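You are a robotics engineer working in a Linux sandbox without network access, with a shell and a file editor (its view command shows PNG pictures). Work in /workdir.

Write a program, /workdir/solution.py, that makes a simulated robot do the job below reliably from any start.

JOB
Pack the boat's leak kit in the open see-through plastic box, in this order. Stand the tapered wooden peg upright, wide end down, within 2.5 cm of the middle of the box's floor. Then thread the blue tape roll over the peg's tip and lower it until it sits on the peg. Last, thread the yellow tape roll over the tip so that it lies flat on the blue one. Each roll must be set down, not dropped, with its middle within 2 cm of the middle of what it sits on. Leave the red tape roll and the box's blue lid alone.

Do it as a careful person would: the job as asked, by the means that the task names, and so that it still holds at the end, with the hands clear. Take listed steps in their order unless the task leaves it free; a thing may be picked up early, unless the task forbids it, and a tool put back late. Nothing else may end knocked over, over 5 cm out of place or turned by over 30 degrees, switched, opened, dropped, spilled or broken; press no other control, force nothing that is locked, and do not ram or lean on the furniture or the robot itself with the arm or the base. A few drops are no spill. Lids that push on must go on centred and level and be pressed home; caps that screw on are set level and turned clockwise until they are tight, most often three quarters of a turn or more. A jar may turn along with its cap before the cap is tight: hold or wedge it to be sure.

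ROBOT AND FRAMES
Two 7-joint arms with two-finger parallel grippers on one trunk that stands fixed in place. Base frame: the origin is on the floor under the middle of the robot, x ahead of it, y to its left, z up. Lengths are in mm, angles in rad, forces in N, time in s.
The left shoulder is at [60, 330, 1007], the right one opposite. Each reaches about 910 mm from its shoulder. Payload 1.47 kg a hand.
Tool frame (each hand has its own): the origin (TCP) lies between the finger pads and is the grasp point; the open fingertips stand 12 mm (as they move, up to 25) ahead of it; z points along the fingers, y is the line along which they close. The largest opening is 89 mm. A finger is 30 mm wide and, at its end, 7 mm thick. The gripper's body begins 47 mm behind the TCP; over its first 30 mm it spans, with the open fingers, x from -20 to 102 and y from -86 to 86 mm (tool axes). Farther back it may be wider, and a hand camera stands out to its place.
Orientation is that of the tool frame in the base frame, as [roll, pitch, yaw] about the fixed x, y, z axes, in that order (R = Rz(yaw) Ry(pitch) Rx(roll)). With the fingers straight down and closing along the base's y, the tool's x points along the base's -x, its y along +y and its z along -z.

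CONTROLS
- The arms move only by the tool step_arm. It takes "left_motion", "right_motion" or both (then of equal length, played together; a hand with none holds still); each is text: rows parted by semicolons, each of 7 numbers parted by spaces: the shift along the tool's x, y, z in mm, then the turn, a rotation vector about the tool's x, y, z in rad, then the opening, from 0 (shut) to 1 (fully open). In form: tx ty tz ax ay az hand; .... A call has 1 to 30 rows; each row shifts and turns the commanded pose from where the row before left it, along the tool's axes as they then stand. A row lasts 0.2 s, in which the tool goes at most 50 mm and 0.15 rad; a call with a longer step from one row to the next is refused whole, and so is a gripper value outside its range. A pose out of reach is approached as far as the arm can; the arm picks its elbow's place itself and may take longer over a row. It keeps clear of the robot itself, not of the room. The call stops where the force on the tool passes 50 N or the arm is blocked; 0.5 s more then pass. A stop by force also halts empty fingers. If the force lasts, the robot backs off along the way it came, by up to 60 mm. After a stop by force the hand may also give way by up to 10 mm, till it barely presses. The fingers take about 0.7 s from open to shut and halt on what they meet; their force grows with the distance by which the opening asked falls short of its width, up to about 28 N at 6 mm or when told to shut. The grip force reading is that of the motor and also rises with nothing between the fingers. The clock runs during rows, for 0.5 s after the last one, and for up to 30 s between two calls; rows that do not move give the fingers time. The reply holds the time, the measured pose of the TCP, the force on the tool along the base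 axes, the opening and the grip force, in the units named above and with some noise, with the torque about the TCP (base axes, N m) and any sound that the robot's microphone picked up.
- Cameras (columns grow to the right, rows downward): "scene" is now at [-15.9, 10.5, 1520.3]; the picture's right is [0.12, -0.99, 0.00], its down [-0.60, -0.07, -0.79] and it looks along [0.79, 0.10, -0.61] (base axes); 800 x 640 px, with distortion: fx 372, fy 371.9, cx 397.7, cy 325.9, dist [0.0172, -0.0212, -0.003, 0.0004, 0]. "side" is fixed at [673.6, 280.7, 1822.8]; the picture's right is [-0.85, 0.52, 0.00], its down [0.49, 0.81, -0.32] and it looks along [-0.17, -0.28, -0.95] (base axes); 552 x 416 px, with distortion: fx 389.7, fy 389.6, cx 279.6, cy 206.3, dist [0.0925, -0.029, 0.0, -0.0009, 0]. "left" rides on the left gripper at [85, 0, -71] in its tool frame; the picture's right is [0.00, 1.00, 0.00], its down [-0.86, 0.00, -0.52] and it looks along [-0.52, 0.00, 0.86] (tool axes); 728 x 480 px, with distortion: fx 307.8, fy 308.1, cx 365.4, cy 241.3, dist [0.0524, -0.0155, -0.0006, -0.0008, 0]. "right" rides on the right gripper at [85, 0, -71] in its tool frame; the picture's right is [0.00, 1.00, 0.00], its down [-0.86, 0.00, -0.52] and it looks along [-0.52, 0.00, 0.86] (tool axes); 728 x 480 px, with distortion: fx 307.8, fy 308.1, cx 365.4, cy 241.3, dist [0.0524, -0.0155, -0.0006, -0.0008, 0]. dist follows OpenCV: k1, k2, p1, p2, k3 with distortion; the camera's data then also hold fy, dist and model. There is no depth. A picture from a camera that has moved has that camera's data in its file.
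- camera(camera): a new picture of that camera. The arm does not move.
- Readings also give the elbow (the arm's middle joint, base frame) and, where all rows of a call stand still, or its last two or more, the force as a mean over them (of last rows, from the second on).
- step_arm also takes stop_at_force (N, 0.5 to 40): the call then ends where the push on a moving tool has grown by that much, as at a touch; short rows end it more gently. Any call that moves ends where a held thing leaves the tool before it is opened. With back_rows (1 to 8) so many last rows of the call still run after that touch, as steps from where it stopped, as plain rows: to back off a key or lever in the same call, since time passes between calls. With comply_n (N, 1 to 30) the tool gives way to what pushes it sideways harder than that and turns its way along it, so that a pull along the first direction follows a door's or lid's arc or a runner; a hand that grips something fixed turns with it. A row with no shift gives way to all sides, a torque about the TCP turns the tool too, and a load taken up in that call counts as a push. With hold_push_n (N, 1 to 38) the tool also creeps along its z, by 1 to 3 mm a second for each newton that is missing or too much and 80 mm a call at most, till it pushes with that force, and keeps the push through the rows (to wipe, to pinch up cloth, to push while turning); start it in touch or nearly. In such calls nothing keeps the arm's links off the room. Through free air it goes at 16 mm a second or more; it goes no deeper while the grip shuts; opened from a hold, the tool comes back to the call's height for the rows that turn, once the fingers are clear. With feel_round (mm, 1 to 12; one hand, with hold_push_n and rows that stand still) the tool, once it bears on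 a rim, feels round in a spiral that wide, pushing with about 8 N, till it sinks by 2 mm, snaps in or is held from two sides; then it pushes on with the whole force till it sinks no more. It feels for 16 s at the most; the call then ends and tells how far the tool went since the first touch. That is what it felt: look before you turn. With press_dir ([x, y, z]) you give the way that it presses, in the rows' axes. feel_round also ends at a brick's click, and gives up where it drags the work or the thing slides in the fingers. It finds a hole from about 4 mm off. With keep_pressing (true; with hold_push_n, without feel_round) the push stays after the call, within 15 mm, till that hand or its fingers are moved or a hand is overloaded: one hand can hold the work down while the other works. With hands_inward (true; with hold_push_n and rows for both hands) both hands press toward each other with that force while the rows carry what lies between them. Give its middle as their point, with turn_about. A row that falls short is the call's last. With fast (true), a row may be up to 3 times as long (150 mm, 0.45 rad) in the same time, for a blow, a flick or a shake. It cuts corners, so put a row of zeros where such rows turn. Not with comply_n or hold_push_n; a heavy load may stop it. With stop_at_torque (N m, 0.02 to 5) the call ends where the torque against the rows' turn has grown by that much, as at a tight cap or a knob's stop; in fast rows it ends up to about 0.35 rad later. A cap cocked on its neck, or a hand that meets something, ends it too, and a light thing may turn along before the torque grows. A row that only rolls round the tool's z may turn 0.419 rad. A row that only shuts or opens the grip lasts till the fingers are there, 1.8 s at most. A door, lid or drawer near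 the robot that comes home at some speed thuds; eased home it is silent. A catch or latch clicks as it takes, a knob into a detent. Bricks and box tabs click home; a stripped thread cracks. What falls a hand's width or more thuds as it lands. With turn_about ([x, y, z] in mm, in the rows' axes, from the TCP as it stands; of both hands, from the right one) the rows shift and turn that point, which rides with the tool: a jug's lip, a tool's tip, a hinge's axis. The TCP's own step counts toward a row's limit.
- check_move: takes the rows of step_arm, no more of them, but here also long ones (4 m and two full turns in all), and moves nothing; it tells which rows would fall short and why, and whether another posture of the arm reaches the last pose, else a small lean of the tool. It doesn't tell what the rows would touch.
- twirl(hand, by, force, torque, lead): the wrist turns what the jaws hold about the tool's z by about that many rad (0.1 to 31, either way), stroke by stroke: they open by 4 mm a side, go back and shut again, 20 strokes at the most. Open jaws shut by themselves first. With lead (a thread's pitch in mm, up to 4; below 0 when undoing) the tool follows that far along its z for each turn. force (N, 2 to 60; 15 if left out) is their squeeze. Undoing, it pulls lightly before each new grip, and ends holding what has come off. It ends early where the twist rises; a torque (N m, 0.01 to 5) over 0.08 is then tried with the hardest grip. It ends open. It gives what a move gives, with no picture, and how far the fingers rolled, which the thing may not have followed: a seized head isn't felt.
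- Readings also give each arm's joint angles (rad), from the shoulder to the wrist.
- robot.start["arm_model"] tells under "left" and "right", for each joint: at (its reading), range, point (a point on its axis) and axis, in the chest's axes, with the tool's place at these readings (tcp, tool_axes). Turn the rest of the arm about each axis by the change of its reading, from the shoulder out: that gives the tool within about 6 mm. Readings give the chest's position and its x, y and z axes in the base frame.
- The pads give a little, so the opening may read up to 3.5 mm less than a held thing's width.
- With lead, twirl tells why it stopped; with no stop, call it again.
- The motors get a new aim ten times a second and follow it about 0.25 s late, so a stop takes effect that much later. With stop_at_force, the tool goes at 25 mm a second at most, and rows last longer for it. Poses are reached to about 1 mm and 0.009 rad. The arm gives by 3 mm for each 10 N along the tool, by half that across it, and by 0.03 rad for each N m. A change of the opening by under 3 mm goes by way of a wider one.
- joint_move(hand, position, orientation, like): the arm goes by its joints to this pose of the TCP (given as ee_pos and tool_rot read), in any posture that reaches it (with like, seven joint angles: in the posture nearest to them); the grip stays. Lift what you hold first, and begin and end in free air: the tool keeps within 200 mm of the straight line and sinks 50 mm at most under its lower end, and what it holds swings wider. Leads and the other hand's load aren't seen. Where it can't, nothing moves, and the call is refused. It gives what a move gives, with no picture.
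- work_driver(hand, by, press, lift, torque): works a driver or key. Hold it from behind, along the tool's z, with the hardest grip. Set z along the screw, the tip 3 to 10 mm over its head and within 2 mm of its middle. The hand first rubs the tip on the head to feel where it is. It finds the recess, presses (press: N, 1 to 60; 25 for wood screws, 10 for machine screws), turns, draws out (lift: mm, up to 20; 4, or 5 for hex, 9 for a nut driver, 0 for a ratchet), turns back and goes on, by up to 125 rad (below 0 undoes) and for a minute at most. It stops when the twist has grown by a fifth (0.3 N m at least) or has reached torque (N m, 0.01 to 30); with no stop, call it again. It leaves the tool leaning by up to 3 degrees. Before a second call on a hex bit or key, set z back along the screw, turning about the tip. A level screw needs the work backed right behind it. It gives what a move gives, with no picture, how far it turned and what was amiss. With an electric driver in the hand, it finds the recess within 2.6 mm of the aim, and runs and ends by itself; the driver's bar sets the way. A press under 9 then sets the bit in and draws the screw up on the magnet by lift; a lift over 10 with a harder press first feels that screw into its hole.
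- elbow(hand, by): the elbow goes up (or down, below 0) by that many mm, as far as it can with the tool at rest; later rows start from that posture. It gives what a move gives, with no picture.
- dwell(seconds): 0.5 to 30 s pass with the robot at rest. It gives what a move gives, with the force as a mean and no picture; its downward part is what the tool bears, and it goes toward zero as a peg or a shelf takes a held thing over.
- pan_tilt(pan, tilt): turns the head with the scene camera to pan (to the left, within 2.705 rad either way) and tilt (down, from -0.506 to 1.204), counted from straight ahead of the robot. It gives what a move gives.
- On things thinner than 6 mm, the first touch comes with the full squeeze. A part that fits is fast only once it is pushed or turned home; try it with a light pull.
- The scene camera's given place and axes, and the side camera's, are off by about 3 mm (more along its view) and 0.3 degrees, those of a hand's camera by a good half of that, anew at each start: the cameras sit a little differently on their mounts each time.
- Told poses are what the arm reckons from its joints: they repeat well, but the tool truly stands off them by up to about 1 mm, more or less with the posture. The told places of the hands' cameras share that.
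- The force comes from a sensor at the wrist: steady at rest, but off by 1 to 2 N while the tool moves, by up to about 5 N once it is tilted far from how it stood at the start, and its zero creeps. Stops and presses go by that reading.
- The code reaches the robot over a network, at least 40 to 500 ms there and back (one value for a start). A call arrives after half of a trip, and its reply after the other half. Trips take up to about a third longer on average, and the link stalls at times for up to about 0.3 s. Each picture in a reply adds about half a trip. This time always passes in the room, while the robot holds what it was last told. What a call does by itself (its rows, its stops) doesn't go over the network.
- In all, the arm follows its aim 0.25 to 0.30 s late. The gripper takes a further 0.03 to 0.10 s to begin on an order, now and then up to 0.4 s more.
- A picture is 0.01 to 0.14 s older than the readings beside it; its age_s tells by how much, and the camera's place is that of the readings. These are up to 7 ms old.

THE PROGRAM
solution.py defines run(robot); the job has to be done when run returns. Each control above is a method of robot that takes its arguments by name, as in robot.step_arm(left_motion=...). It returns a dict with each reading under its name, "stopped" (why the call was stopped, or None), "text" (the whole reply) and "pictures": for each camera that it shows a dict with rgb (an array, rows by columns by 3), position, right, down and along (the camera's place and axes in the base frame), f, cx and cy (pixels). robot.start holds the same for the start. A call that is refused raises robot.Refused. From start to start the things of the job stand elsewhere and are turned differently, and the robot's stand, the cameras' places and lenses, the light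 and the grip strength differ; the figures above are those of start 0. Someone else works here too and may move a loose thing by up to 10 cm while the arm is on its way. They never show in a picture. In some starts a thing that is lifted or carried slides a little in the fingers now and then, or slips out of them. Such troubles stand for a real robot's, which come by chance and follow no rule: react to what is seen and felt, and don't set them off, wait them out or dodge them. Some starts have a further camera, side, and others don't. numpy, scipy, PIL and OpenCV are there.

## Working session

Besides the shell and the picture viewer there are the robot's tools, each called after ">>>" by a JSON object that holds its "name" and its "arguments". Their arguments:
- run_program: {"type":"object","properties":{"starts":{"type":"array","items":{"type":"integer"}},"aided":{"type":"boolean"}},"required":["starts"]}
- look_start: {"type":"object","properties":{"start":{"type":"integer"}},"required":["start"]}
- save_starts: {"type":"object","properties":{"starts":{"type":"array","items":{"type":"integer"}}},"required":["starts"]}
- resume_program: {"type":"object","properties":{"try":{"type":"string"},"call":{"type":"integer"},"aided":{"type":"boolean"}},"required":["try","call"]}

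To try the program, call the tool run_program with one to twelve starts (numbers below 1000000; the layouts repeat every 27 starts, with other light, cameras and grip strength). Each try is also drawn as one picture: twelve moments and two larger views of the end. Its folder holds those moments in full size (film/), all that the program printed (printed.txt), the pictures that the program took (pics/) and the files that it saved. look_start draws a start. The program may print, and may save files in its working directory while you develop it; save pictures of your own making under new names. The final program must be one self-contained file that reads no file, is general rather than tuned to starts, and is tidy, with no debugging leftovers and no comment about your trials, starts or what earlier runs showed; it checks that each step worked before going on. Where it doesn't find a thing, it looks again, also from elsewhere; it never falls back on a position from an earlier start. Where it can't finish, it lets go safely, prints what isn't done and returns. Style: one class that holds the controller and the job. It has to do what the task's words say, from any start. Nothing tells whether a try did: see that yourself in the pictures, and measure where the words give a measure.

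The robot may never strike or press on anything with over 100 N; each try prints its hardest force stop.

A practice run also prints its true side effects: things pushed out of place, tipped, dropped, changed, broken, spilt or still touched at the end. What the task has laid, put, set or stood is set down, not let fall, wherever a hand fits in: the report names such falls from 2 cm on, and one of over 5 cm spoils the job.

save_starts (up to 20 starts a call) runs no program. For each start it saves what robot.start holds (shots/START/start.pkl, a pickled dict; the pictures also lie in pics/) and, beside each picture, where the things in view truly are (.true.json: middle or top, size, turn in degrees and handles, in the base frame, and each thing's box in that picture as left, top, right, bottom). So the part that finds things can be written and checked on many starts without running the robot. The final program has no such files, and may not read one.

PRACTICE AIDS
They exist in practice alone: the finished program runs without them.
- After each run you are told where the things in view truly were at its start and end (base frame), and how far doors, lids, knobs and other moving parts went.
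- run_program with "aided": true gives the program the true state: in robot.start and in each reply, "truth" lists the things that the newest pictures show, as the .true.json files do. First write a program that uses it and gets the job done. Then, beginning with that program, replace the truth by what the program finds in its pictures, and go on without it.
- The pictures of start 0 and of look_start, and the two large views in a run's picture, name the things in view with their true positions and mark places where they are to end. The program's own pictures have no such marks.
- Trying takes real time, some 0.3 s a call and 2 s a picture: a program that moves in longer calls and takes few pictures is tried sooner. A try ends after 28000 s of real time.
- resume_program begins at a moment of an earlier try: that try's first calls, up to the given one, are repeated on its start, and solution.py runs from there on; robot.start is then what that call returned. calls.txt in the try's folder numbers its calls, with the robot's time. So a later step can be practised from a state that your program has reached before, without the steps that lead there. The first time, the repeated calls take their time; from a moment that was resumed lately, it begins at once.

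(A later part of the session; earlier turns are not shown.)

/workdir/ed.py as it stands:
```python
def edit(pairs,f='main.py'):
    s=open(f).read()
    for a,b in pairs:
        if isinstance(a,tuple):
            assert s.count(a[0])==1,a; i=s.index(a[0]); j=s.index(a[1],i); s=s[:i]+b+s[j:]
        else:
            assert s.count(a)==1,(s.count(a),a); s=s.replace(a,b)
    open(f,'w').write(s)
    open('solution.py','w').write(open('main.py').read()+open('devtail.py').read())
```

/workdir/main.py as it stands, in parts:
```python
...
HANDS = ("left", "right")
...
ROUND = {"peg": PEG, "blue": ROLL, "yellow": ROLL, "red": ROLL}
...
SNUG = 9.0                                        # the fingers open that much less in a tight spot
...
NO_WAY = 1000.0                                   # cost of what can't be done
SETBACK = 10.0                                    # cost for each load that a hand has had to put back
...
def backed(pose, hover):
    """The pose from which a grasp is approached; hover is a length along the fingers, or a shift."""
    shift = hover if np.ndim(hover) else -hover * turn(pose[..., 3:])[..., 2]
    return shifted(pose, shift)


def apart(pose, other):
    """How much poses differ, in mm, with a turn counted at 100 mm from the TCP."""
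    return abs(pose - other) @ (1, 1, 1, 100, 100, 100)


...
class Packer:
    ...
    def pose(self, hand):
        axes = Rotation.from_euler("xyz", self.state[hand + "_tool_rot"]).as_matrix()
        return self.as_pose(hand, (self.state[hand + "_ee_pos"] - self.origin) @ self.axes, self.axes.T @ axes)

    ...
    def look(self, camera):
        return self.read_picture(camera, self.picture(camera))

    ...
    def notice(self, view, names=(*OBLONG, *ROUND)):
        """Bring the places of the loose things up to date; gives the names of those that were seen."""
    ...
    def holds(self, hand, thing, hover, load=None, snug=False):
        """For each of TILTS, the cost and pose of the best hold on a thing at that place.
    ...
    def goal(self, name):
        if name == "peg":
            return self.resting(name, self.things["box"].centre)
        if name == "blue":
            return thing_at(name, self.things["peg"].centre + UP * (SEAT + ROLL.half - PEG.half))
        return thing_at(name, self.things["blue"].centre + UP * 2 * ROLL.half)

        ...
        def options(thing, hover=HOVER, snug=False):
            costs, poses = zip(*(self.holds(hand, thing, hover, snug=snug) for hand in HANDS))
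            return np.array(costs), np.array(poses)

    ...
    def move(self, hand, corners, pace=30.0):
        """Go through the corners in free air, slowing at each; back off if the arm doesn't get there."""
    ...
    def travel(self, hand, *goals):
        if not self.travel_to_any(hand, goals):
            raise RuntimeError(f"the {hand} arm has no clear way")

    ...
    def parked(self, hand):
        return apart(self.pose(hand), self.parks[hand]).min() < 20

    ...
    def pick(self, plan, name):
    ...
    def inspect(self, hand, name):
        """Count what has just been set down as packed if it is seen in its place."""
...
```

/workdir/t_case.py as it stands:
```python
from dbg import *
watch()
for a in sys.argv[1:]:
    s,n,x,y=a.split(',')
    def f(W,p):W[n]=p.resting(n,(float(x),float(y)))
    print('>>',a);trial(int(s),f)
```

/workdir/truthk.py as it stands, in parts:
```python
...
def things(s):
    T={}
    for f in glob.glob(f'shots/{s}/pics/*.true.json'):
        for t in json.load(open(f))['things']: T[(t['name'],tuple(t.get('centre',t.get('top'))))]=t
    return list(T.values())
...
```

```bash
cd /workdir && python - <<'E'
from ed import edit
edit([
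("SETBACK = 10.0                                    # cost for each load that a hand has had to put back\n","SETBACK = 2.5                                     # cost of a hold, for each time that hand has failed\n"),
("""    joints = np.tile(joints, (len(paths), 1))
""","""    lowest, highest = np.minimum(arm.limits[:, 0], joints - 0.02), np.maximum(arm.limits[:, 1], joints + 0.02)
    joints = np.tile(joints, (len(paths), 1))
"""),
("np.clip(joints + step, *arm.limits.T)","np.clip(joints + step, lowest, highest)"),
("            return np.array(costs), np.array(poses)\n","            return np.array(costs) + SETBACK * self.setbacks[:, None], np.array(poses)\n"),
("options(self.goal(name), 0)[0] + SETBACK * self.setbacks[:, None])]","options(self.goal(name), 0)[0])]"),
('''        """The hand, its grasp and the stopover (None to go straight to the box) for a thing's next move."""
''','''        """The hand, its grasp and the stopover (None to go straight to the box) for a thing's next move.

        Gives None if no hand has room, coming from where it is.
        """
'''),
("""            raise RuntimeError(f"no hand has room to take the {name} to the box")
""","""            return None
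"""),
(("    def reach_for(self","    def pick(self"),'''    def choose(self, name):
        """A plan for a thing; the arms come in another posture if they start from their parks."""
        plan = self.plan(name)
        if not plan:
            for hand in HANDS:
                self.park(hand)
            plan = self.plan(name)
        if not plan:
            raise RuntimeError(f"no hand has room to take the {name} to the box")
        self.acting = plan.hand
        return plan

    def reach_for(self, name):
        """Bring a hand to hover before a thing, following it if it has moved; gives the plan."""
        plan = self.choose(name)
        for _ in range(6):
            hand, before = plan.hand, self.things[name]
            self.park(HANDS[hand == "left"])
            self.opening[hand] = ROUND[name].opening - SNUG * plan.snug
            self.travel(hand, backed(plan.grasp, plan.hover))
            if name not in self.notice(self.look(hand)):
                del self.things[name]
                raise RuntimeError(f"the {name} is no longer where it was")
            thing = self.things[name]
            costs, grasps = self.holds(hand, thing, plan.hover, snug=plan.snug)
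            costs += plan.later + abs(grasps[:, 3:] - plan.grasp[3:]).sum(1)
            if costs.min() >= NO_WAY or np.linalg.norm(thing.centre - before.centre) > 25:
                plan = self.choose(name)
                continue
            plan.grasp = grasps[costs.argmin()]
            if apart(self.pose(hand), backed(plan.grasp, plan.hover)) < 15:
                return plan
        raise RuntimeError(f"the {name} does not stay put")

'''),
("        self.setbacks = np.zeros(len(HANDS))\n","        self.acting = HANDS[0]\n        self.setbacks = np.zeros(len(HANDS))\n"),
("""                    failures += 1
""","""                    self.setbacks[HANDS.index(self.acting)] += 1
                    failures += 1
"""),
("""            self.inspect(plan.hand, name)
""","""            self.inspect(plan.hand, name)
            self.setbacks[:] = 0
"""),
("""    def parked(self, hand):
        return apart(self.pose(hand), self.parks[hand]).min() < 20

    def park(self, hand):
        if not self.parked(hand):
""","""    def park(self, hand):
        if apart(self.pose(hand), self.parks[hand]).min() > 20:
"""),
])
E
cp main_v10.py solution.py; cp main.py main_v11.py
(OMP_NUM_THREADS=1 timeout 570 python t_case.py 18,peg,225,91 18,peg,215,95 18,peg,240,85 18,peg,270,85 > /tmp/c.txt 2>&1 & OMP_NUM_THREADS=1 timeout 570 python stress2.py 2 82 11 128 97 > /tmp/d.txt 2>&1; wait); cat /tmp/c.txt /tmp/d.txt | grep -v "Not done" | cut -c1-200 | uniq -c
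```

```text
      1 >> 18,peg,225,91
      1 18 OK cpu 47 sim 141 calls 63 pics 24 R pick peg h16 t40 put [ 57. 148.  41.] h-0 t40; R pick blue h-30 t45 put [ 57. 148.  51.] h-0 t45; L pick yellow h-0 t45 put [ 60. 440.   9.] h-10 t45; R pick ye
      1 >> 18,peg,215,95
      1 18 OK cpu 27 sim 128 calls 62 pics 24 R pick peg h12 t45 put [ 57. 148.  41.] h-0 t45; R pick blue h-30 t45 put [ 57. 148.  51.] h0 t45; L pick yellow h-0 t45 put [ 60. 440.   9.] h-10 t45; R pick yel
      1 >> 18,peg,240,85
      7 Trying again: no hand has room to take the peg to the box
      1 18 FAIL cpu 85 sim 50 calls 23 pics 14 
      1 >> 18,peg,270,85
      7 Trying again: no hand has room to take the peg to the box
      1 18 FAIL cpu 85 sim 50 calls 23 pics 14 
      1 2 lay 2 OK cpu 29 picks 3 retries 1 short 0 ['peg->[ 58. 271.  38.]', 'box->[ 83. 144.  34.]'] ['the right arm has no clear way']
      1 82 lay 2 OK cpu 38 picks 4 retries 1 short 0 ['blue->[ 37. 508.   9.]'] ['the right arm has no clear way']
      1 11 lay 11 OK cpu 23 picks 4 retries 0 short 0  
      1 128 lay 8 OK cpu 20 picks 3 retries 0 short 0  
      1 97 lay 17 OK cpu 36 picks 4 retries 0 short 0  
```

```bash
cd /workdir && ls && wc -l main.py main_v10.py && cmp main.py main_v11.py; cmp solution.py main_v10.py; cat fake.py | head -80
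```

```text
caledge.py
cam.py
data.py
dbg.py
dbg2.py
devtail.py
e1.py
e2.py
ed.py
exp_base.py
f1.txt
f2.txt
f3.txt
f4.txt
fake.py
kin.py
main.py
main_v10.py
main_v11.py
main_v8.py
main_v9.py
mont.py
pics
pix.pkl
plot.py
rl.py
runs
shots
solution.py
stage_lie.py
start0
stress.py
stress2.py
t_align.py
t_cal.py
t_case.py
t_dist.py
t_edge.py
t_last.py
t_log.py
t_map.py
t_percep.py
t_room.py
t_slot.py
t_slot2.py
t_slot3.py
t_stack.py
t_stage.py
t_why.py
tab.py
tr.py
truthk.py
viz
  1268 main.py
  1185 main_v10.py
  2453 total
import pickle,time,sys,copy,numpy as np,main as M
from scipy.spatial.transform import Rotation as Rot
from truthk import *
np.set_printoptions(precision=2,suppress=True,linewidth=200)
class Fake:
    class Refused(Exception):pass
    def __init__(s,seed,world=None):
        s.start=pickle.load(open(f'shots/{seed}/start.pkl','rb'));s.st={k:copy.copy(v) for k,v in s.start.items() if k!='pictures'};s.seed=seed;s.t=0;s.calls=0;s.pics=0
    def reply(s): s.calls+=1;s.st['stopped']=None;return dict(s.st)
    def pan_tilt(s,**k):return s.reply()
    def joint_move(s,hand,position,orientation,like):s.st[hand+'_joint angles']=like;s.log.append('swing');return s.reply()
    def dwell(s,**k):return s.reply()
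    def step_arm(s,stop_at_force=None,**k):
        (key,text),=k.items();h=key.split('_')[0];p=s.p;arm=p.arms[h]
        rows=np.array([[float(v) for v in r.split()] for r in text.split(';')])
        assert len(rows)<=30 and np.linalg.norm(rows[:,:3],axis=1).max()<=50 and np.linalg.norm(rows[:,3:6],axis=1).max()<=.15,rows
        pos=np.array(s.st[h+'_ee_pos']);R=Rot.from_euler('xyz',s.st[h+'_tool_rot']).as_matrix();q=np.array(s.st[h+'_joint angles'])[None];stop=None
        for r in rows:
            s.t+=max(.2,np.linalg.norm(r[:3])/25 if stop_at_force else 0)
            pos=pos+R@r[:3];R=R@Rot.from_rotvec(r[3:6]).as_matrix()
            pk=(pos-p.origin)@p.axes;Rk=p.axes.T@R
            for _ in range(4):
                tcp,ax,pts,hg=M.forward(arm,q)
                J=np.concatenate([np.cross(hg,tcp[:,None]-pts),300*hg],-1)[0]
                e=np.r_[pk-tcp[0],300*Rot.from_matrix(Rk@ax[0].T).as_rotvec()]
                q=np.clip(q+J@np.linalg.solve(J.T@J+30*np.eye(6),e*(.5 if _<2 else 1)),*np.array(s.start['arm_model'][h]['range']).T)
            if np.linalg.norm(e)>20:print('   SHORT',e)
            if s.held.get(h):
                l=s.held[h];w=s.world[l.name];w.centre=pk+Rk@l.centre;w.axis=Rk@l.axis
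                if stop_at_force:
                    z=p.goal(l.name).centre[2] if M.plan_distance(w.centre,s.world['box'])<0 else p.resting(l.name,w.centre,None if abs(w.axis[2])>.5 else 0).centre[2]
                    if w.centre[2]<z:stop='touch';break
        s.t+=.5
        op=rows[-1,6]*89
        if op<1:
            if not s.held.get(h):
                for n in M.ORDER:
                    w=s.world[n]
                    if np.linalg.norm(w.centre-pk)<35: s.held[h]=M.thing_at(n,(w.centre-pk)@Rk,w.axis@Rk);s.log.append(f'{h[0].upper()} pick {n} h{np.degrees(p.pose(h)[3]):.0f} t{np.degrees(p.pose(h)[4]):.0f}');break
            if s.held.get(h):op=M.ROUND[s.held[h].name].width
        elif s.held.get(h):
            s.log.append(f'put {s.world[s.held[h].name].centre.round()} h{np.degrees(p.pose(h)[3]):.0f} t{np.degrees(p.pose(h)[4]):.0f};');s.held[h]=None
        s.st.update({h+'_ee_pos':list(pos),h+'_tool_rot':list(Rot.from_matrix(R).as_euler('xyz')),h+'_joint angles':list(q[0]),h+'_opening':op})
        return dict(s.reply(),stopped=stop)
def seen(w):
    t=M.thing_at(w.name,w.centre,w.axis);t.match=t.purity=.9;t.area=1000;return t
class P(M.Packer):
    def find_kitchen(s): s.axes,s.origin=frame(s.robot.seed);s.read_arms()
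    def match_corner(s,*a):pass
    def picture(s,c):pass
    def read_picture(s,c,p): s.robot.pics+=1;return M.Record(close=c in M.HANDS,world=s.robot.world)
    def detect(s,view,name): return seen(s.robot.world[name])
M.rate=lambda view,t:M.Record(**vars(M.thing_at(t.name,t.centre,t.axis)),match=0,shown=1,purity=0)
P.sight_gap=lambda *a:50;P.see_tip=lambda *a:True;P.gauge_camera=lambda *a:None
M.fit=lambda view,guess,**k:seen(view.world[guess.name])
def trial(seed,change=None):
    r=Fake(seed);p=P(r);r.p=p;l=layout(seed);r.held={};r.log=[]
    r.world={n:p.resting(n,l[n]) for n in M.ROUND}
    r.world['box']=p.resting('box',l['box'],l['box'][2]);r.world['lid']=p.resting('lid',l['lid'],np.pi/2)
    if change:change(r.world,p)
    t=time.process_time();p.run()
    print(seed,'OK' if len(p.packed)==3 else 'FAIL',f'cpu {time.process_time()-t:.0f} sim {r.t:.0f} calls {r.calls} pics {r.pics}',' '.join(r.log),flush=True)
    return p
if __name__=='__main__':
    for s in map(int,sys.argv[1:]) if len(sys.argv)>1 else range(27): trial(s)
```

```bash
cd /workdir && sed -n 1,420p main.py
```

```text
"""Pack the leak kit: stand the peg in the box, then thread the blue and the yellow roll over it.

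All geometry is in the counter frame, which is found in the first pictures: its origin is the
counter top's front right corner, x runs toward the wall, y to the left, z up (mm).
A pose is [x, y, z, heading, tilt, roll]: with all angles zero the fingers point down and the hand
camera is on the +x side; tilt swings the fingers forward, which brings that camera above them.
"""
from types import SimpleNamespace as Record

import cv2
import numpy as np
from scipy.ndimage import map_coordinates
from scipy.optimize import minimize
from scipy.spatial.transform import Rotation

HANDS = ("left", "right")
ORDER = ("peg", "blue", "yellow")
STEPS = {"peg": "stand the peg in the middle of the box",
         "blue": "seat the blue roll on the peg",
         "yellow": "lay the yellow roll on the blue one"}
UP = np.array([0.0, 0.0, 1.0])

# The shape of the kitchen unit, as blocks (lower and upper corner).
COUNTER_HEIGHT = 910.0
COUNTER = np.array([(-2, 0, -910), (620, 2600, 0)], np.float32)
FIXTURES = np.array([
    [(-24, 380, -500), (20, 1800, -58)],      # drawer handles
    [(18, -600, -910), (650, -1, 580)],       # tall cabinet
    [(-24, -440, -500), (20, -165, 138)],     # its handles
    [(175, 149, 0), (530, 429, 470)],         # air fryer
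    [(167, 173, 150), (176, 193, 280)],       # its keys
    [(153, 171, 63), (176, 195, 87)],         # its dial
    [(115, 312, 50), (137, 334, 154)],        # its lower handle
    [(115, 312, 131), (176, 334, 154)],
    [(115, 312, 234), (176, 334, 338)],       # its upper handle
    [(290, 700, 0), (600, 2600, 260)],        # bread bin and what stands beside it
    [(280, 685, 0), (600, 1130, 7)],          # its mat
    [(590, 0, 0), (900, 2600, 1200)],         # back wall
    [(-2000, -900, -910), (650, -620, 1200)],  # side wall
], np.float32)
# Its edges between light and dark: two ends and the direction of the light side.
EDGES = np.array([
    [(19, 228, -780), (19, 228, -110), (0, 1, 0)],
    [(33, 873, -760), (33, 873, -110), (0, -1, 0)],
    [(20, -3.5, -780), (20, -3.5, -110), (0, -1, 0)],
    [(21, -4, 30), (21, -4, 140), (0, -1, 0)],
    [(17, -595, -780), (17, -595, -250), (0, 1, 0)],
    [(17, 1195, -780), (17, 1195, -110), (0, 1, 0)],
    [(14.5, 260, -828), (14.5, 790, -828), (0, 0, 1)],
    [(14.5, -570, -828), (14.5, -30, -828), (0, 0, 1)],
    [(-1.7, 250, -31), (-1.7, 520, -31), (0, 0, -1)],
    [(-1.7, 550, -31), (-1.7, 820, -31), (0, 0, -1)],
    [(178, 427, 250), (178, 427, 370), (0, 1, 0)],
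])
CORNER_EDGES = np.array([
    [(19, 227.5, -260), (19, 227.5, -110), (0, 1, 0)],
    [(21, -4, 30), (21, -4, 130), (0, -1, 0)],
    [(0, 0, -25), (0, 0, -3), (0, -1, 0)],
    [(0, 220, -31), (0, 380, -31), (0, 0, -1)],
])

# Round things: half height, radii at the foot and the top, hole, where along the axis the pads
# take them, the width there, and the opening with which the fingers pass them.
PEG = Record(half=37.5, foot=19.3, top=9.3, hole=0.0, grip=16.0, width=30.0, opening=52.0)
ROLL = Record(half=9.0, foot=27.0, top=27.0, hole=15.5, grip=0.0, width=53.0, opening=70.0)
ROUND = {"peg": PEG, "blue": ROLL, "yellow": ROLL, "red": ROLL}
# Oblong things: half height, half length and half width at the foot and at the top.
OBLONG = {"box": Record(half=34.0, foot=(85.0, 57.0), top=(94.0, 64.5)),
          "lid": Record(half=5.0, foot=(98.0, 67.0), top=(98.0, 67.0))}
BOX_FLOOR = 4.0
SEAT = 38.0                                       # height on the peg at which it fills a roll's hole
TAPER = np.arctan2(PEG.foot - PEG.top, 2 * PEG.half)

TILTS = np.radians(np.r_[-90:-69:10, -30:81:5, 90:131:10])    # of the hand against the held thing's axis
BEST_TILT = np.radians(45.0)                      # the camera then looks down that axis
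HOVER = 70.0                                      # back along the fingers before a grasp
OUTWARD = np.array([-110.0, 0.0, 50.0])           # or, from a niche, toward the counter's front
LIFT = 20.0
LEAST_GAP = 3.0
SNUG_GAP = -3.0                                   # the balls and blocks are this much larger than life
SNUG = 9.0                                        # the fingers open that much less in a tight spot
WANTED_GAP = 25.0
TOUCH = 3.5                                       # N
NO_WAY = 1000.0                                   # cost of what can't be done
SETBACK = 2.5                                     # cost of a hold, for each time that hand has failed
CENTRED = 16.0                                    # the peg is set anew if it is farther off the middle
NUDGES = ((0, 0, 0), (-4, 0, 0), (4, 0, 0), (0, 4, 0), (0, -4, 0))
LOOKOUTS = ((-20, 100, 0.0), (-40, 330, 0.0), (60, 580, -0.3), (60, 850, 0.0))    # x, y, heading


# ---------------------------------------------------------------- geometry

def unit(v):
    return v / np.linalg.norm(v, axis=-1, keepdims=True)


def wrap(angle):
    return (angle + np.pi) % (2 * np.pi) - np.pi


def level(angle):
    return np.array([np.cos(angle), np.sin(angle), 0.0])


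def grid(*axes):
    return np.stack(np.meshgrid(*axes, indexing="ij"), -1).reshape(-1, len(axes)).astype(float)


def turn(angles):
    """Tool axes for [heading, tilt, roll]."""
    angles = np.asarray(angles, float)
    euler = angles.reshape(-1, 3)[:, ::-1] * (1, -1, 1) + (np.pi, 0, 0)
    return Rotation.from_euler("xyz", euler).as_matrix().reshape(angles.shape[:-1] + (3, 3))


def lean(axis):
    """The shortest turn that takes the vertical to this axis."""
    hinge = np.array([-axis[1], axis[0], 0.0])
    size = np.linalg.norm(hinge)
    return Rotation.from_rotvec(hinge * np.arctan2(size, axis[2]) / max(size, 1e-9)).as_matrix()


def shifted(pose, by):
    by = np.asarray(by, float)
    return pose + np.concatenate([by, np.zeros_like(by)], -1)


def backed(pose, hover):
    """The pose from which a grasp is approached; hover is a length along the fingers, or a shift."""
    shift = hover if np.ndim(hover) else -hover * turn(pose[..., 3:])[..., 2]
    return shifted(pose, shift)


def apart(pose, other):
    """How much poses differ, in mm, with a turn counted at 100 mm from the TCP."""
    return abs(pose - other) @ (1, 1, 1, 100, 100, 100)


def thing_at(name, centre, axis=UP):
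    """The axis is that of a round thing, or the long direction of an oblong one."""
    return Record(name=name, centre=np.array(centre, float), axis=np.array(axis, float))


def fingertip(opening):
    """How far the fingertips stand ahead of the TCP; they ride on links 55 mm long."""
    return np.sqrt(55.0 ** 2 - (opening / 2 - 9) ** 2) - 30.0


def hand_balls(opening):
    """Balls [x, y, z, radius] in the tool frame: those of the fingers, and of the rest of the hand."""
    half, tip = opening / 2, fingertip(opening)
    fingers = [(x, side * (half + 4 + back / 8), tip - back, 5)
               for side in (-1, 1) for x in (-11, 0, 11) for back in (4, 12, 21, 30)]
    swing = np.arcsin((half - 9) / 55) + 0.35
    knuckle = (35 + 48 * np.sin(swing), 48 * np.cos(swing) - 91)
    rest = [(92, 0, -82, 21), (70, 0, -101, 9), (52, 0, -111, 10), (0, -45, -165, 14),
            (-43, 0, -92, 20), (-43, 0, -113, 20), (0, 0, -70, 26)]
    rest += [(0, 0, z, 43) for z in (-160, -190, -220, -252)]
    for side in (-1, 1):
        rest += [(x, side * (half + out), tip - back, 11) for x in (-8, 8) for out, back in ((11, 44), (25, 60))]
        rest += [(0, side * knuckle[0], knuckle[1], 11), (0, side * (knuckle[0] - 15), knuckle[1] - 13, 12),
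                 (0, side * 28, -70, 28), (0, side * 20, -100, 35), (0, side * 13, -130, 39)]
    return np.array(fingers), np.array(rest)


def thing_balls(thing):
    shape = ROUND[thing.name]
    angles = np.arange(10) * np.pi / 5
    if shape.hole:
        balls = [(*level(a) * (shape.foot - 8), shape.half + 1) for a in angles]
    else:
        balls = [(*level(a) * (shape.foot - 6) + UP * (6 - shape.half), 7) for a in angles]
        balls += [(0, 0, h, 15 - h * TAPER) for h in (-18, 0, 16, 29)]
    balls = np.array(balls)
    return np.c_[thing.centre + balls[:, :3] @ lean(thing.axis).T, balls[:, 3]]


def outside(*gaps):
    """Signed distance to a solid, from the signed distances to its bounds along right-angled axes."""
    return np.sqrt(sum(np.maximum(g, 0) ** 2 for g in gaps)) + np.minimum(np.maximum.reduce(gaps), 0)


def block_distance(points, block):
    middle, half = block.mean(0), (block[1] - block[0]) / 2
    return outside(*(abs(points[..., k] - middle[k]) - half[k] for k in range(3)))


def plan_distance(points, thing):
    """Signed distance to an oblong thing's outline, seen from above."""
    length, width = OBLONG[thing.name].top
    x, y = points[..., 0] - thing.centre[0], points[..., 1] - thing.centre[1]
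    along, across = x * thing.axis[0] + y * thing.axis[1], y * thing.axis[0] - x * thing.axis[1]
    return outside(abs(along) - length + 32, abs(across) - width + 32) - 32


def thing_distance(points, thing):
    if thing.name in OBLONG:
        flat = plan_distance(points, thing)
        flat = abs(flat + 3) - 3 if thing.name == "box" else flat
        return outside(flat, points[..., 2] - 2 * OBLONG[thing.name].half)
    shape = ROUND[thing.name]
    offset = points - thing.centre
    height = offset @ thing.axis
    radius = np.sqrt(np.maximum(np.einsum("...k,...k", offset, offset) - height ** 2, 0))
    return outside(radius - np.interp(height, (-shape.half, shape.half), (shape.foot, shape.top)),
                   abs(height) - shape.half)


def tightness(gap):
    return (np.maximum(WANTED_GAP - gap, 0) / 10) ** 2


# ---------------------------------------------------------------- the arms

def forward(arm, joints):
    """TCP, tool axes, joint points and joint axes for rows of joint angles."""
    axes, shift = np.tile(np.eye(3), (len(joints), 1, 1)), np.zeros((len(joints), 3))
    points, hinges = [], []
    for point, hinge, skew, angle in zip(arm.points, arm.hinges, arm.skews, (joints - arm.at).T):
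        points.append(axes @ point + shift)
        hinges.append(axes @ hinge)
        angle = angle[:, None, None]
        axes = axes @ (np.eye(3) + np.sin(angle) * skew + (1 - np.cos(angle)) * (skew @ skew))
        shift = points[-1] - axes @ point
    return axes @ arm.tcp + shift, axes @ arm.axes, np.stack(points, 1), np.stack(hinges, 1)


def follow(arm, joints, paths):
    """Play paths of poses with the least joint motion, as the arm does.

    Gives balls round the links, and a cost for awkward or unreachable postures, for each pose.
    """
    def miss(place, aim):
        spin = aim @ axes.transpose(0, 2, 1)
        spin = (spin - spin.transpose(0, 2, 1))[:, (2, 0, 1), (1, 2, 0)] / 2
        return np.c_[place - tcp, 300 * spin]

    lowest, highest = np.minimum(arm.limits[:, 0], joints - 0.02), np.maximum(arm.limits[:, 1], joints + 0.02)
    joints = np.tile(joints, (len(paths), 1))
    tcp, axes, points, hinges = forward(arm, joints)
    chains, costs = [], []
    for places, aims in zip(paths[..., :3].swapaxes(0, 1), turn(paths[..., 3:]).swapaxes(0, 1)):
        rates = np.concatenate([np.cross(hinges, tcp[:, None] - points), 300 * hinges], -1)
        damped = rates.transpose(0, 2, 1) @ rates + 30 * np.eye(6)
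        step = (rates @ np.linalg.solve(damped, miss(places, aims)[..., None]))[..., 0]
        step /= np.maximum(1, abs(step).max(1, keepdims=True) / 0.4)
        joints = np.clip(joints + step, lowest, highest)
        tcp, axes, points, hinges = forward(arm, joints)
        short = np.linalg.norm(miss(places, aims), axis=1)
        slack = np.minimum(joints - arm.limits[:, 0], arm.limits[:, 1] - joints)
        sunk = np.maximum(points[:, 0, 2] + 60 - points[:, 3, 2], 0)
        costs.append(np.where(short > 6, NO_WAY + short, 0) + (sunk / 120) ** 2
                     + ((np.maximum(0.3 - slack, 0) / 0.15) ** 2 + 60 * np.maximum(0.1 - slack, 0)).sum(1))
        chains.append(np.stack([points[:, 0], points[:, 3], points[:, 4] - 300 * arm.sense * hinges[:, 4],
                                points[:, 4], tcp - 215 * axes[..., 2]], 1))
    shoulder, elbow, forearm, wrist, neck = np.stack(chains, 1).transpose(2, 0, 1, 3)
    balls = [((shoulder + elbow) / 2, 100), (elbow, 100), ((wrist + neck) / 2, 50)]
    balls += [(wrist + (forearm - wrist) * k, 56 + 12 * k) for k in (0, 0.15, 0.3, 0.5, 0.7, 0.9)]
    return np.stack([np.insert(at, 3, radius, -1) for at, radius in balls], -2), np.stack(costs, 1)


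def carried(balls, poses):
    """Balls of the tool frame, at each of the poses."""
    at = poses[..., None, :3] + balls[:, :3] @ turn(poses[..., 3:]).swapaxes(-1, -2)
    return np.concatenate([at, np.broadcast_to(balls[:, 3:], at.shape[:-1] + (1,))], -1)


def spread(corners, count):
    """That many poses along each leg of paths given by their corners."""
    share = np.arange(1, count + 1)[:, None] / count
    legs = corners[:, :-1, None] + np.diff(corners, axis=1)[:, :, None] * share
    return legs.reshape(len(corners), -1, 6)


# ---------------------------------------------------------------- pictures

def project(view, points):
    local = (points - view.position) @ view.axes
    depth = np.maximum(local[..., 2], 1.0)
    x, y = local[..., 0] / depth, local[..., 1] / depth
    k1, k2, p1, p2, k3 = view.dist
    r2 = np.minimum(x * x + y * y, 2.5)
    gain, cross = 1 + r2 * (k1 + r2 * (k2 + r2 * k3)), np.clip(2 * (p1 * y + p2 * x), -0.1, 0.1)
    return np.stack([x * (gain + cross) + p2 * r2, y * (gain + cross) + p1 * r2], -1) * view.focal + view.middle


def sight_lines(view, pixels):
    flat = (np.asarray(pixels, float).reshape(-1, 1, 2) - view.middle) / view.focal
    flat = cv2.undistortPoints(flat, np.eye(3), view.dist)[:, 0]
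    return np.insert(flat, 2, 1, 1) @ view.axes.T


def on_plane(view, pixels, height):
    rays = sight_lines(view, pixels)
    return view.position + rays * (height - view.position[2]) / np.minimum(rays[:, 2:], -1e-3)


def sample(image, pixels):
    return map_coordinates(image, (pixels[..., 1], pixels[..., 0]), order=1, mode="nearest")


def edge_contrast(views, edges, stands, reach):
    """How well the edges show, for each guess of the present frame's x, y and turn in the true one."""
    points = np.concatenate([np.linspace(a, b, 8) for a, b, _ in edges])
    axes = Rotation.from_euler("z", stands[:, 2:]).as_matrix()
    at, light = (points - np.insert(stands[:, None, :2], 2, 0, -1)) @ axes, np.repeat(edges[:, 2], 8, 0) @ axes
    total = 0
    for view in views:
        image = cv2.GaussianBlur(view.rgb[..., 2].astype(np.float32), (0, 0), reach / 1.5)
        pixels = project(view, at)
        across = reach * unit(project(view, at + light) - pixels + 1e-9)
        bright, dark = sample(image, pixels + across), sample(image, pixels - across)
        shown = ((pixels > 0) & (pixels < image.shape[::-1])).all(-1)
        total += (shown * np.clip((bright - dark) / np.percentile(image, 90), -0.2, 0.6)).mean(1)
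    return total / len(views)


def white_balance(rgb):
    """Gains that make the light, nearly colourless parts of a picture grey."""
    pixels = cv2.blur(rgb, (5, 5))[::4, ::4].reshape(-1, 3).astype(float)
    pixels = pixels[(pixels.min(1) > 70) & (pixels.max(1) < 245)]
    tints, cast = np.log(pixels / pixels[:, 1:2]), np.zeros(3)
    for width in (0.15, 0.1, 0.06):
        pale = abs(tints - cast).max(1) < width
        if pale.sum() > 100:
            cast = np.median(tints[pale], 0)
    return np.exp(-cast)


def colour_votes(rgb):
    """For each thing, how much each pixel has its colour, from -1 to 1."""
    logs = np.log(cv2.GaussianBlur(rgb.astype(np.float32), (0, 0), 0.9) + 25)
    red, green, blue = np.moveaxis(logs, -1, 0)
    warm, gold = red - green, green - blue
    votes = {
        "blue": [(blue - red - 0.36) / 0.08],
        "yellow": [(gold - 0.5) / 0.08, (0.35 - warm) / 0.08],
        "red": [(warm - gold - 0.33) / 0.08],
        "peg": [(gold - 0.185) / 0.035, (gold - 0.5 * warm - 0.08) / 0.03, (0.48 - gold) / 0.06,
                np.maximum(warm - 0.09, green - 5.3) / 0.03],
        "lid": [(blue - red - 0.12) / 0.05, (0.48 - blue + red) / 0.08, (blue - 4.2) / 0.15],
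        "box": [(0.15 - abs(red - blue)) / 0.04, (0.1 - abs(warm)) / 0.03, (blue - 4.6) / 0.12],
    }
    return {name: np.clip(np.minimum.reduce(tests), -1, 1) for name, tests in votes.items()}


def rims(thing):
    """Points round a thing's foot and top, then round both ends of its hole if it has one."""
    angles = np.arange(40) * np.pi / 20
    circle = np.c_[np.cos(angles), np.sin(angles)]
    if thing.name in OBLONG:
        shape = OBLONG[thing.name]
        circle = np.sign(circle) * abs(circle) ** 0.35
        axes = np.array([thing.axis, (-thing.axis[1], thing.axis[0], 0), UP])
        sizes = (shape.foot, shape.top)
    else:
        shape = ROUND[thing.name]
        axes = lean(thing.axis).T
        sizes = (shape.foot, shape.top) + ((shape.hole, shape.hole) if shape.hole else ())
    return np.array([thing.centre + (circle * size) @ axes[:2] + axes[2] * shape.half * end
                     for size, end in zip(sizes, (-1, 1, -1, 1))])


def enclosed(sums, polygon):
    """The sum of the votes in a convex polygon, from their running sums along the rows, and its area."""
    polygon = polygon.reshape(-1, 2)
    top = polygon[:, 1].argmin()
    x, y = np.concatenate([polygon[top:], polygon[:top + 1]]).T
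    bottom = max(y.argmax(), 1)
    height = y[bottom] - y[0]
    rows = y[0] + height * (np.arange(64) + 0.5) / 64
    ends = np.sort([np.interp(rows, y[side], x[side]) for side in (np.s_[:bottom + 1], np.s_[:bottom - 1:-1])], 0)
    before, through = map_coordinates(sums, ([rows, rows], ends - 0.5), order=1, mode="nearest")
    return np.array([np.mean(through - before), np.mean(ends[1] - ends[0])]) * height


def overlap(view, thing, signed=True):
    """The votes within a thing's silhouette, and the silhouette's area."""
    rings = np.clip(project(view, rims(thing)), -3000, 3000).astype(np.float32)
    sums = (view.sums if signed else view.turnout)[thing.name]
    total = enclosed(sums, cv2.convexHull(rings[:2].reshape(-1, 2)))
    if len(rings) > 2:
        total -= enclosed(sums, rings[3 if (view.position - thing.centre) @ thing.axis > 0 else 2])
    return total


def rate(view, thing):
    """A copy with how well the view bears it out.

    match is 1 for a whole, exact silhouette, shown is the share of that which can be seen,
    and purity is 1 if all of that share has the right colour.
    """
    thing = thing_at(thing.name, thing.centre, thing.axis)
    votes, thing.area = overlap(view, thing)
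    cast = overlap(view, thing, signed=False)[0]
    thing.match, thing.shown = np.array([votes, cast]) / max(thing.area, 1.0)
    thing.purity = votes / max(cast, 1.0)
    return thing


def fit(view, guess, rise=False, spin=False, tip=False, trust=0.0):
    """Slide a thing till its silhouette covers its colour; it may also rise, spin or tip.

    trust holds it toward the guess.
    """
    free = np.array([True, True, rise, tip, tip, spin])
    steps = np.array([5, 5, 5, 0.15, 0.15, 0.15])
    area = max(overlap(view, guess)[1], 1.0)

    def moved(x):
        change = np.zeros(6)
        change[free] = x * steps[free]
        return thing_at(guess.name, guess.centre + change[:3], Rotation.from_rotvec(change[3:]).apply(guess.axis))

    def cost(x):
        return trust * np.sqrt(x * x + 0.01).sum() - overlap(view, moved(x))[0] / area

    best = np.zeros(free.sum())
    for size in (1.5, 0.5):
        simplex = best + np.r_[[np.zeros(len(best))], size * np.eye(len(best))]
```

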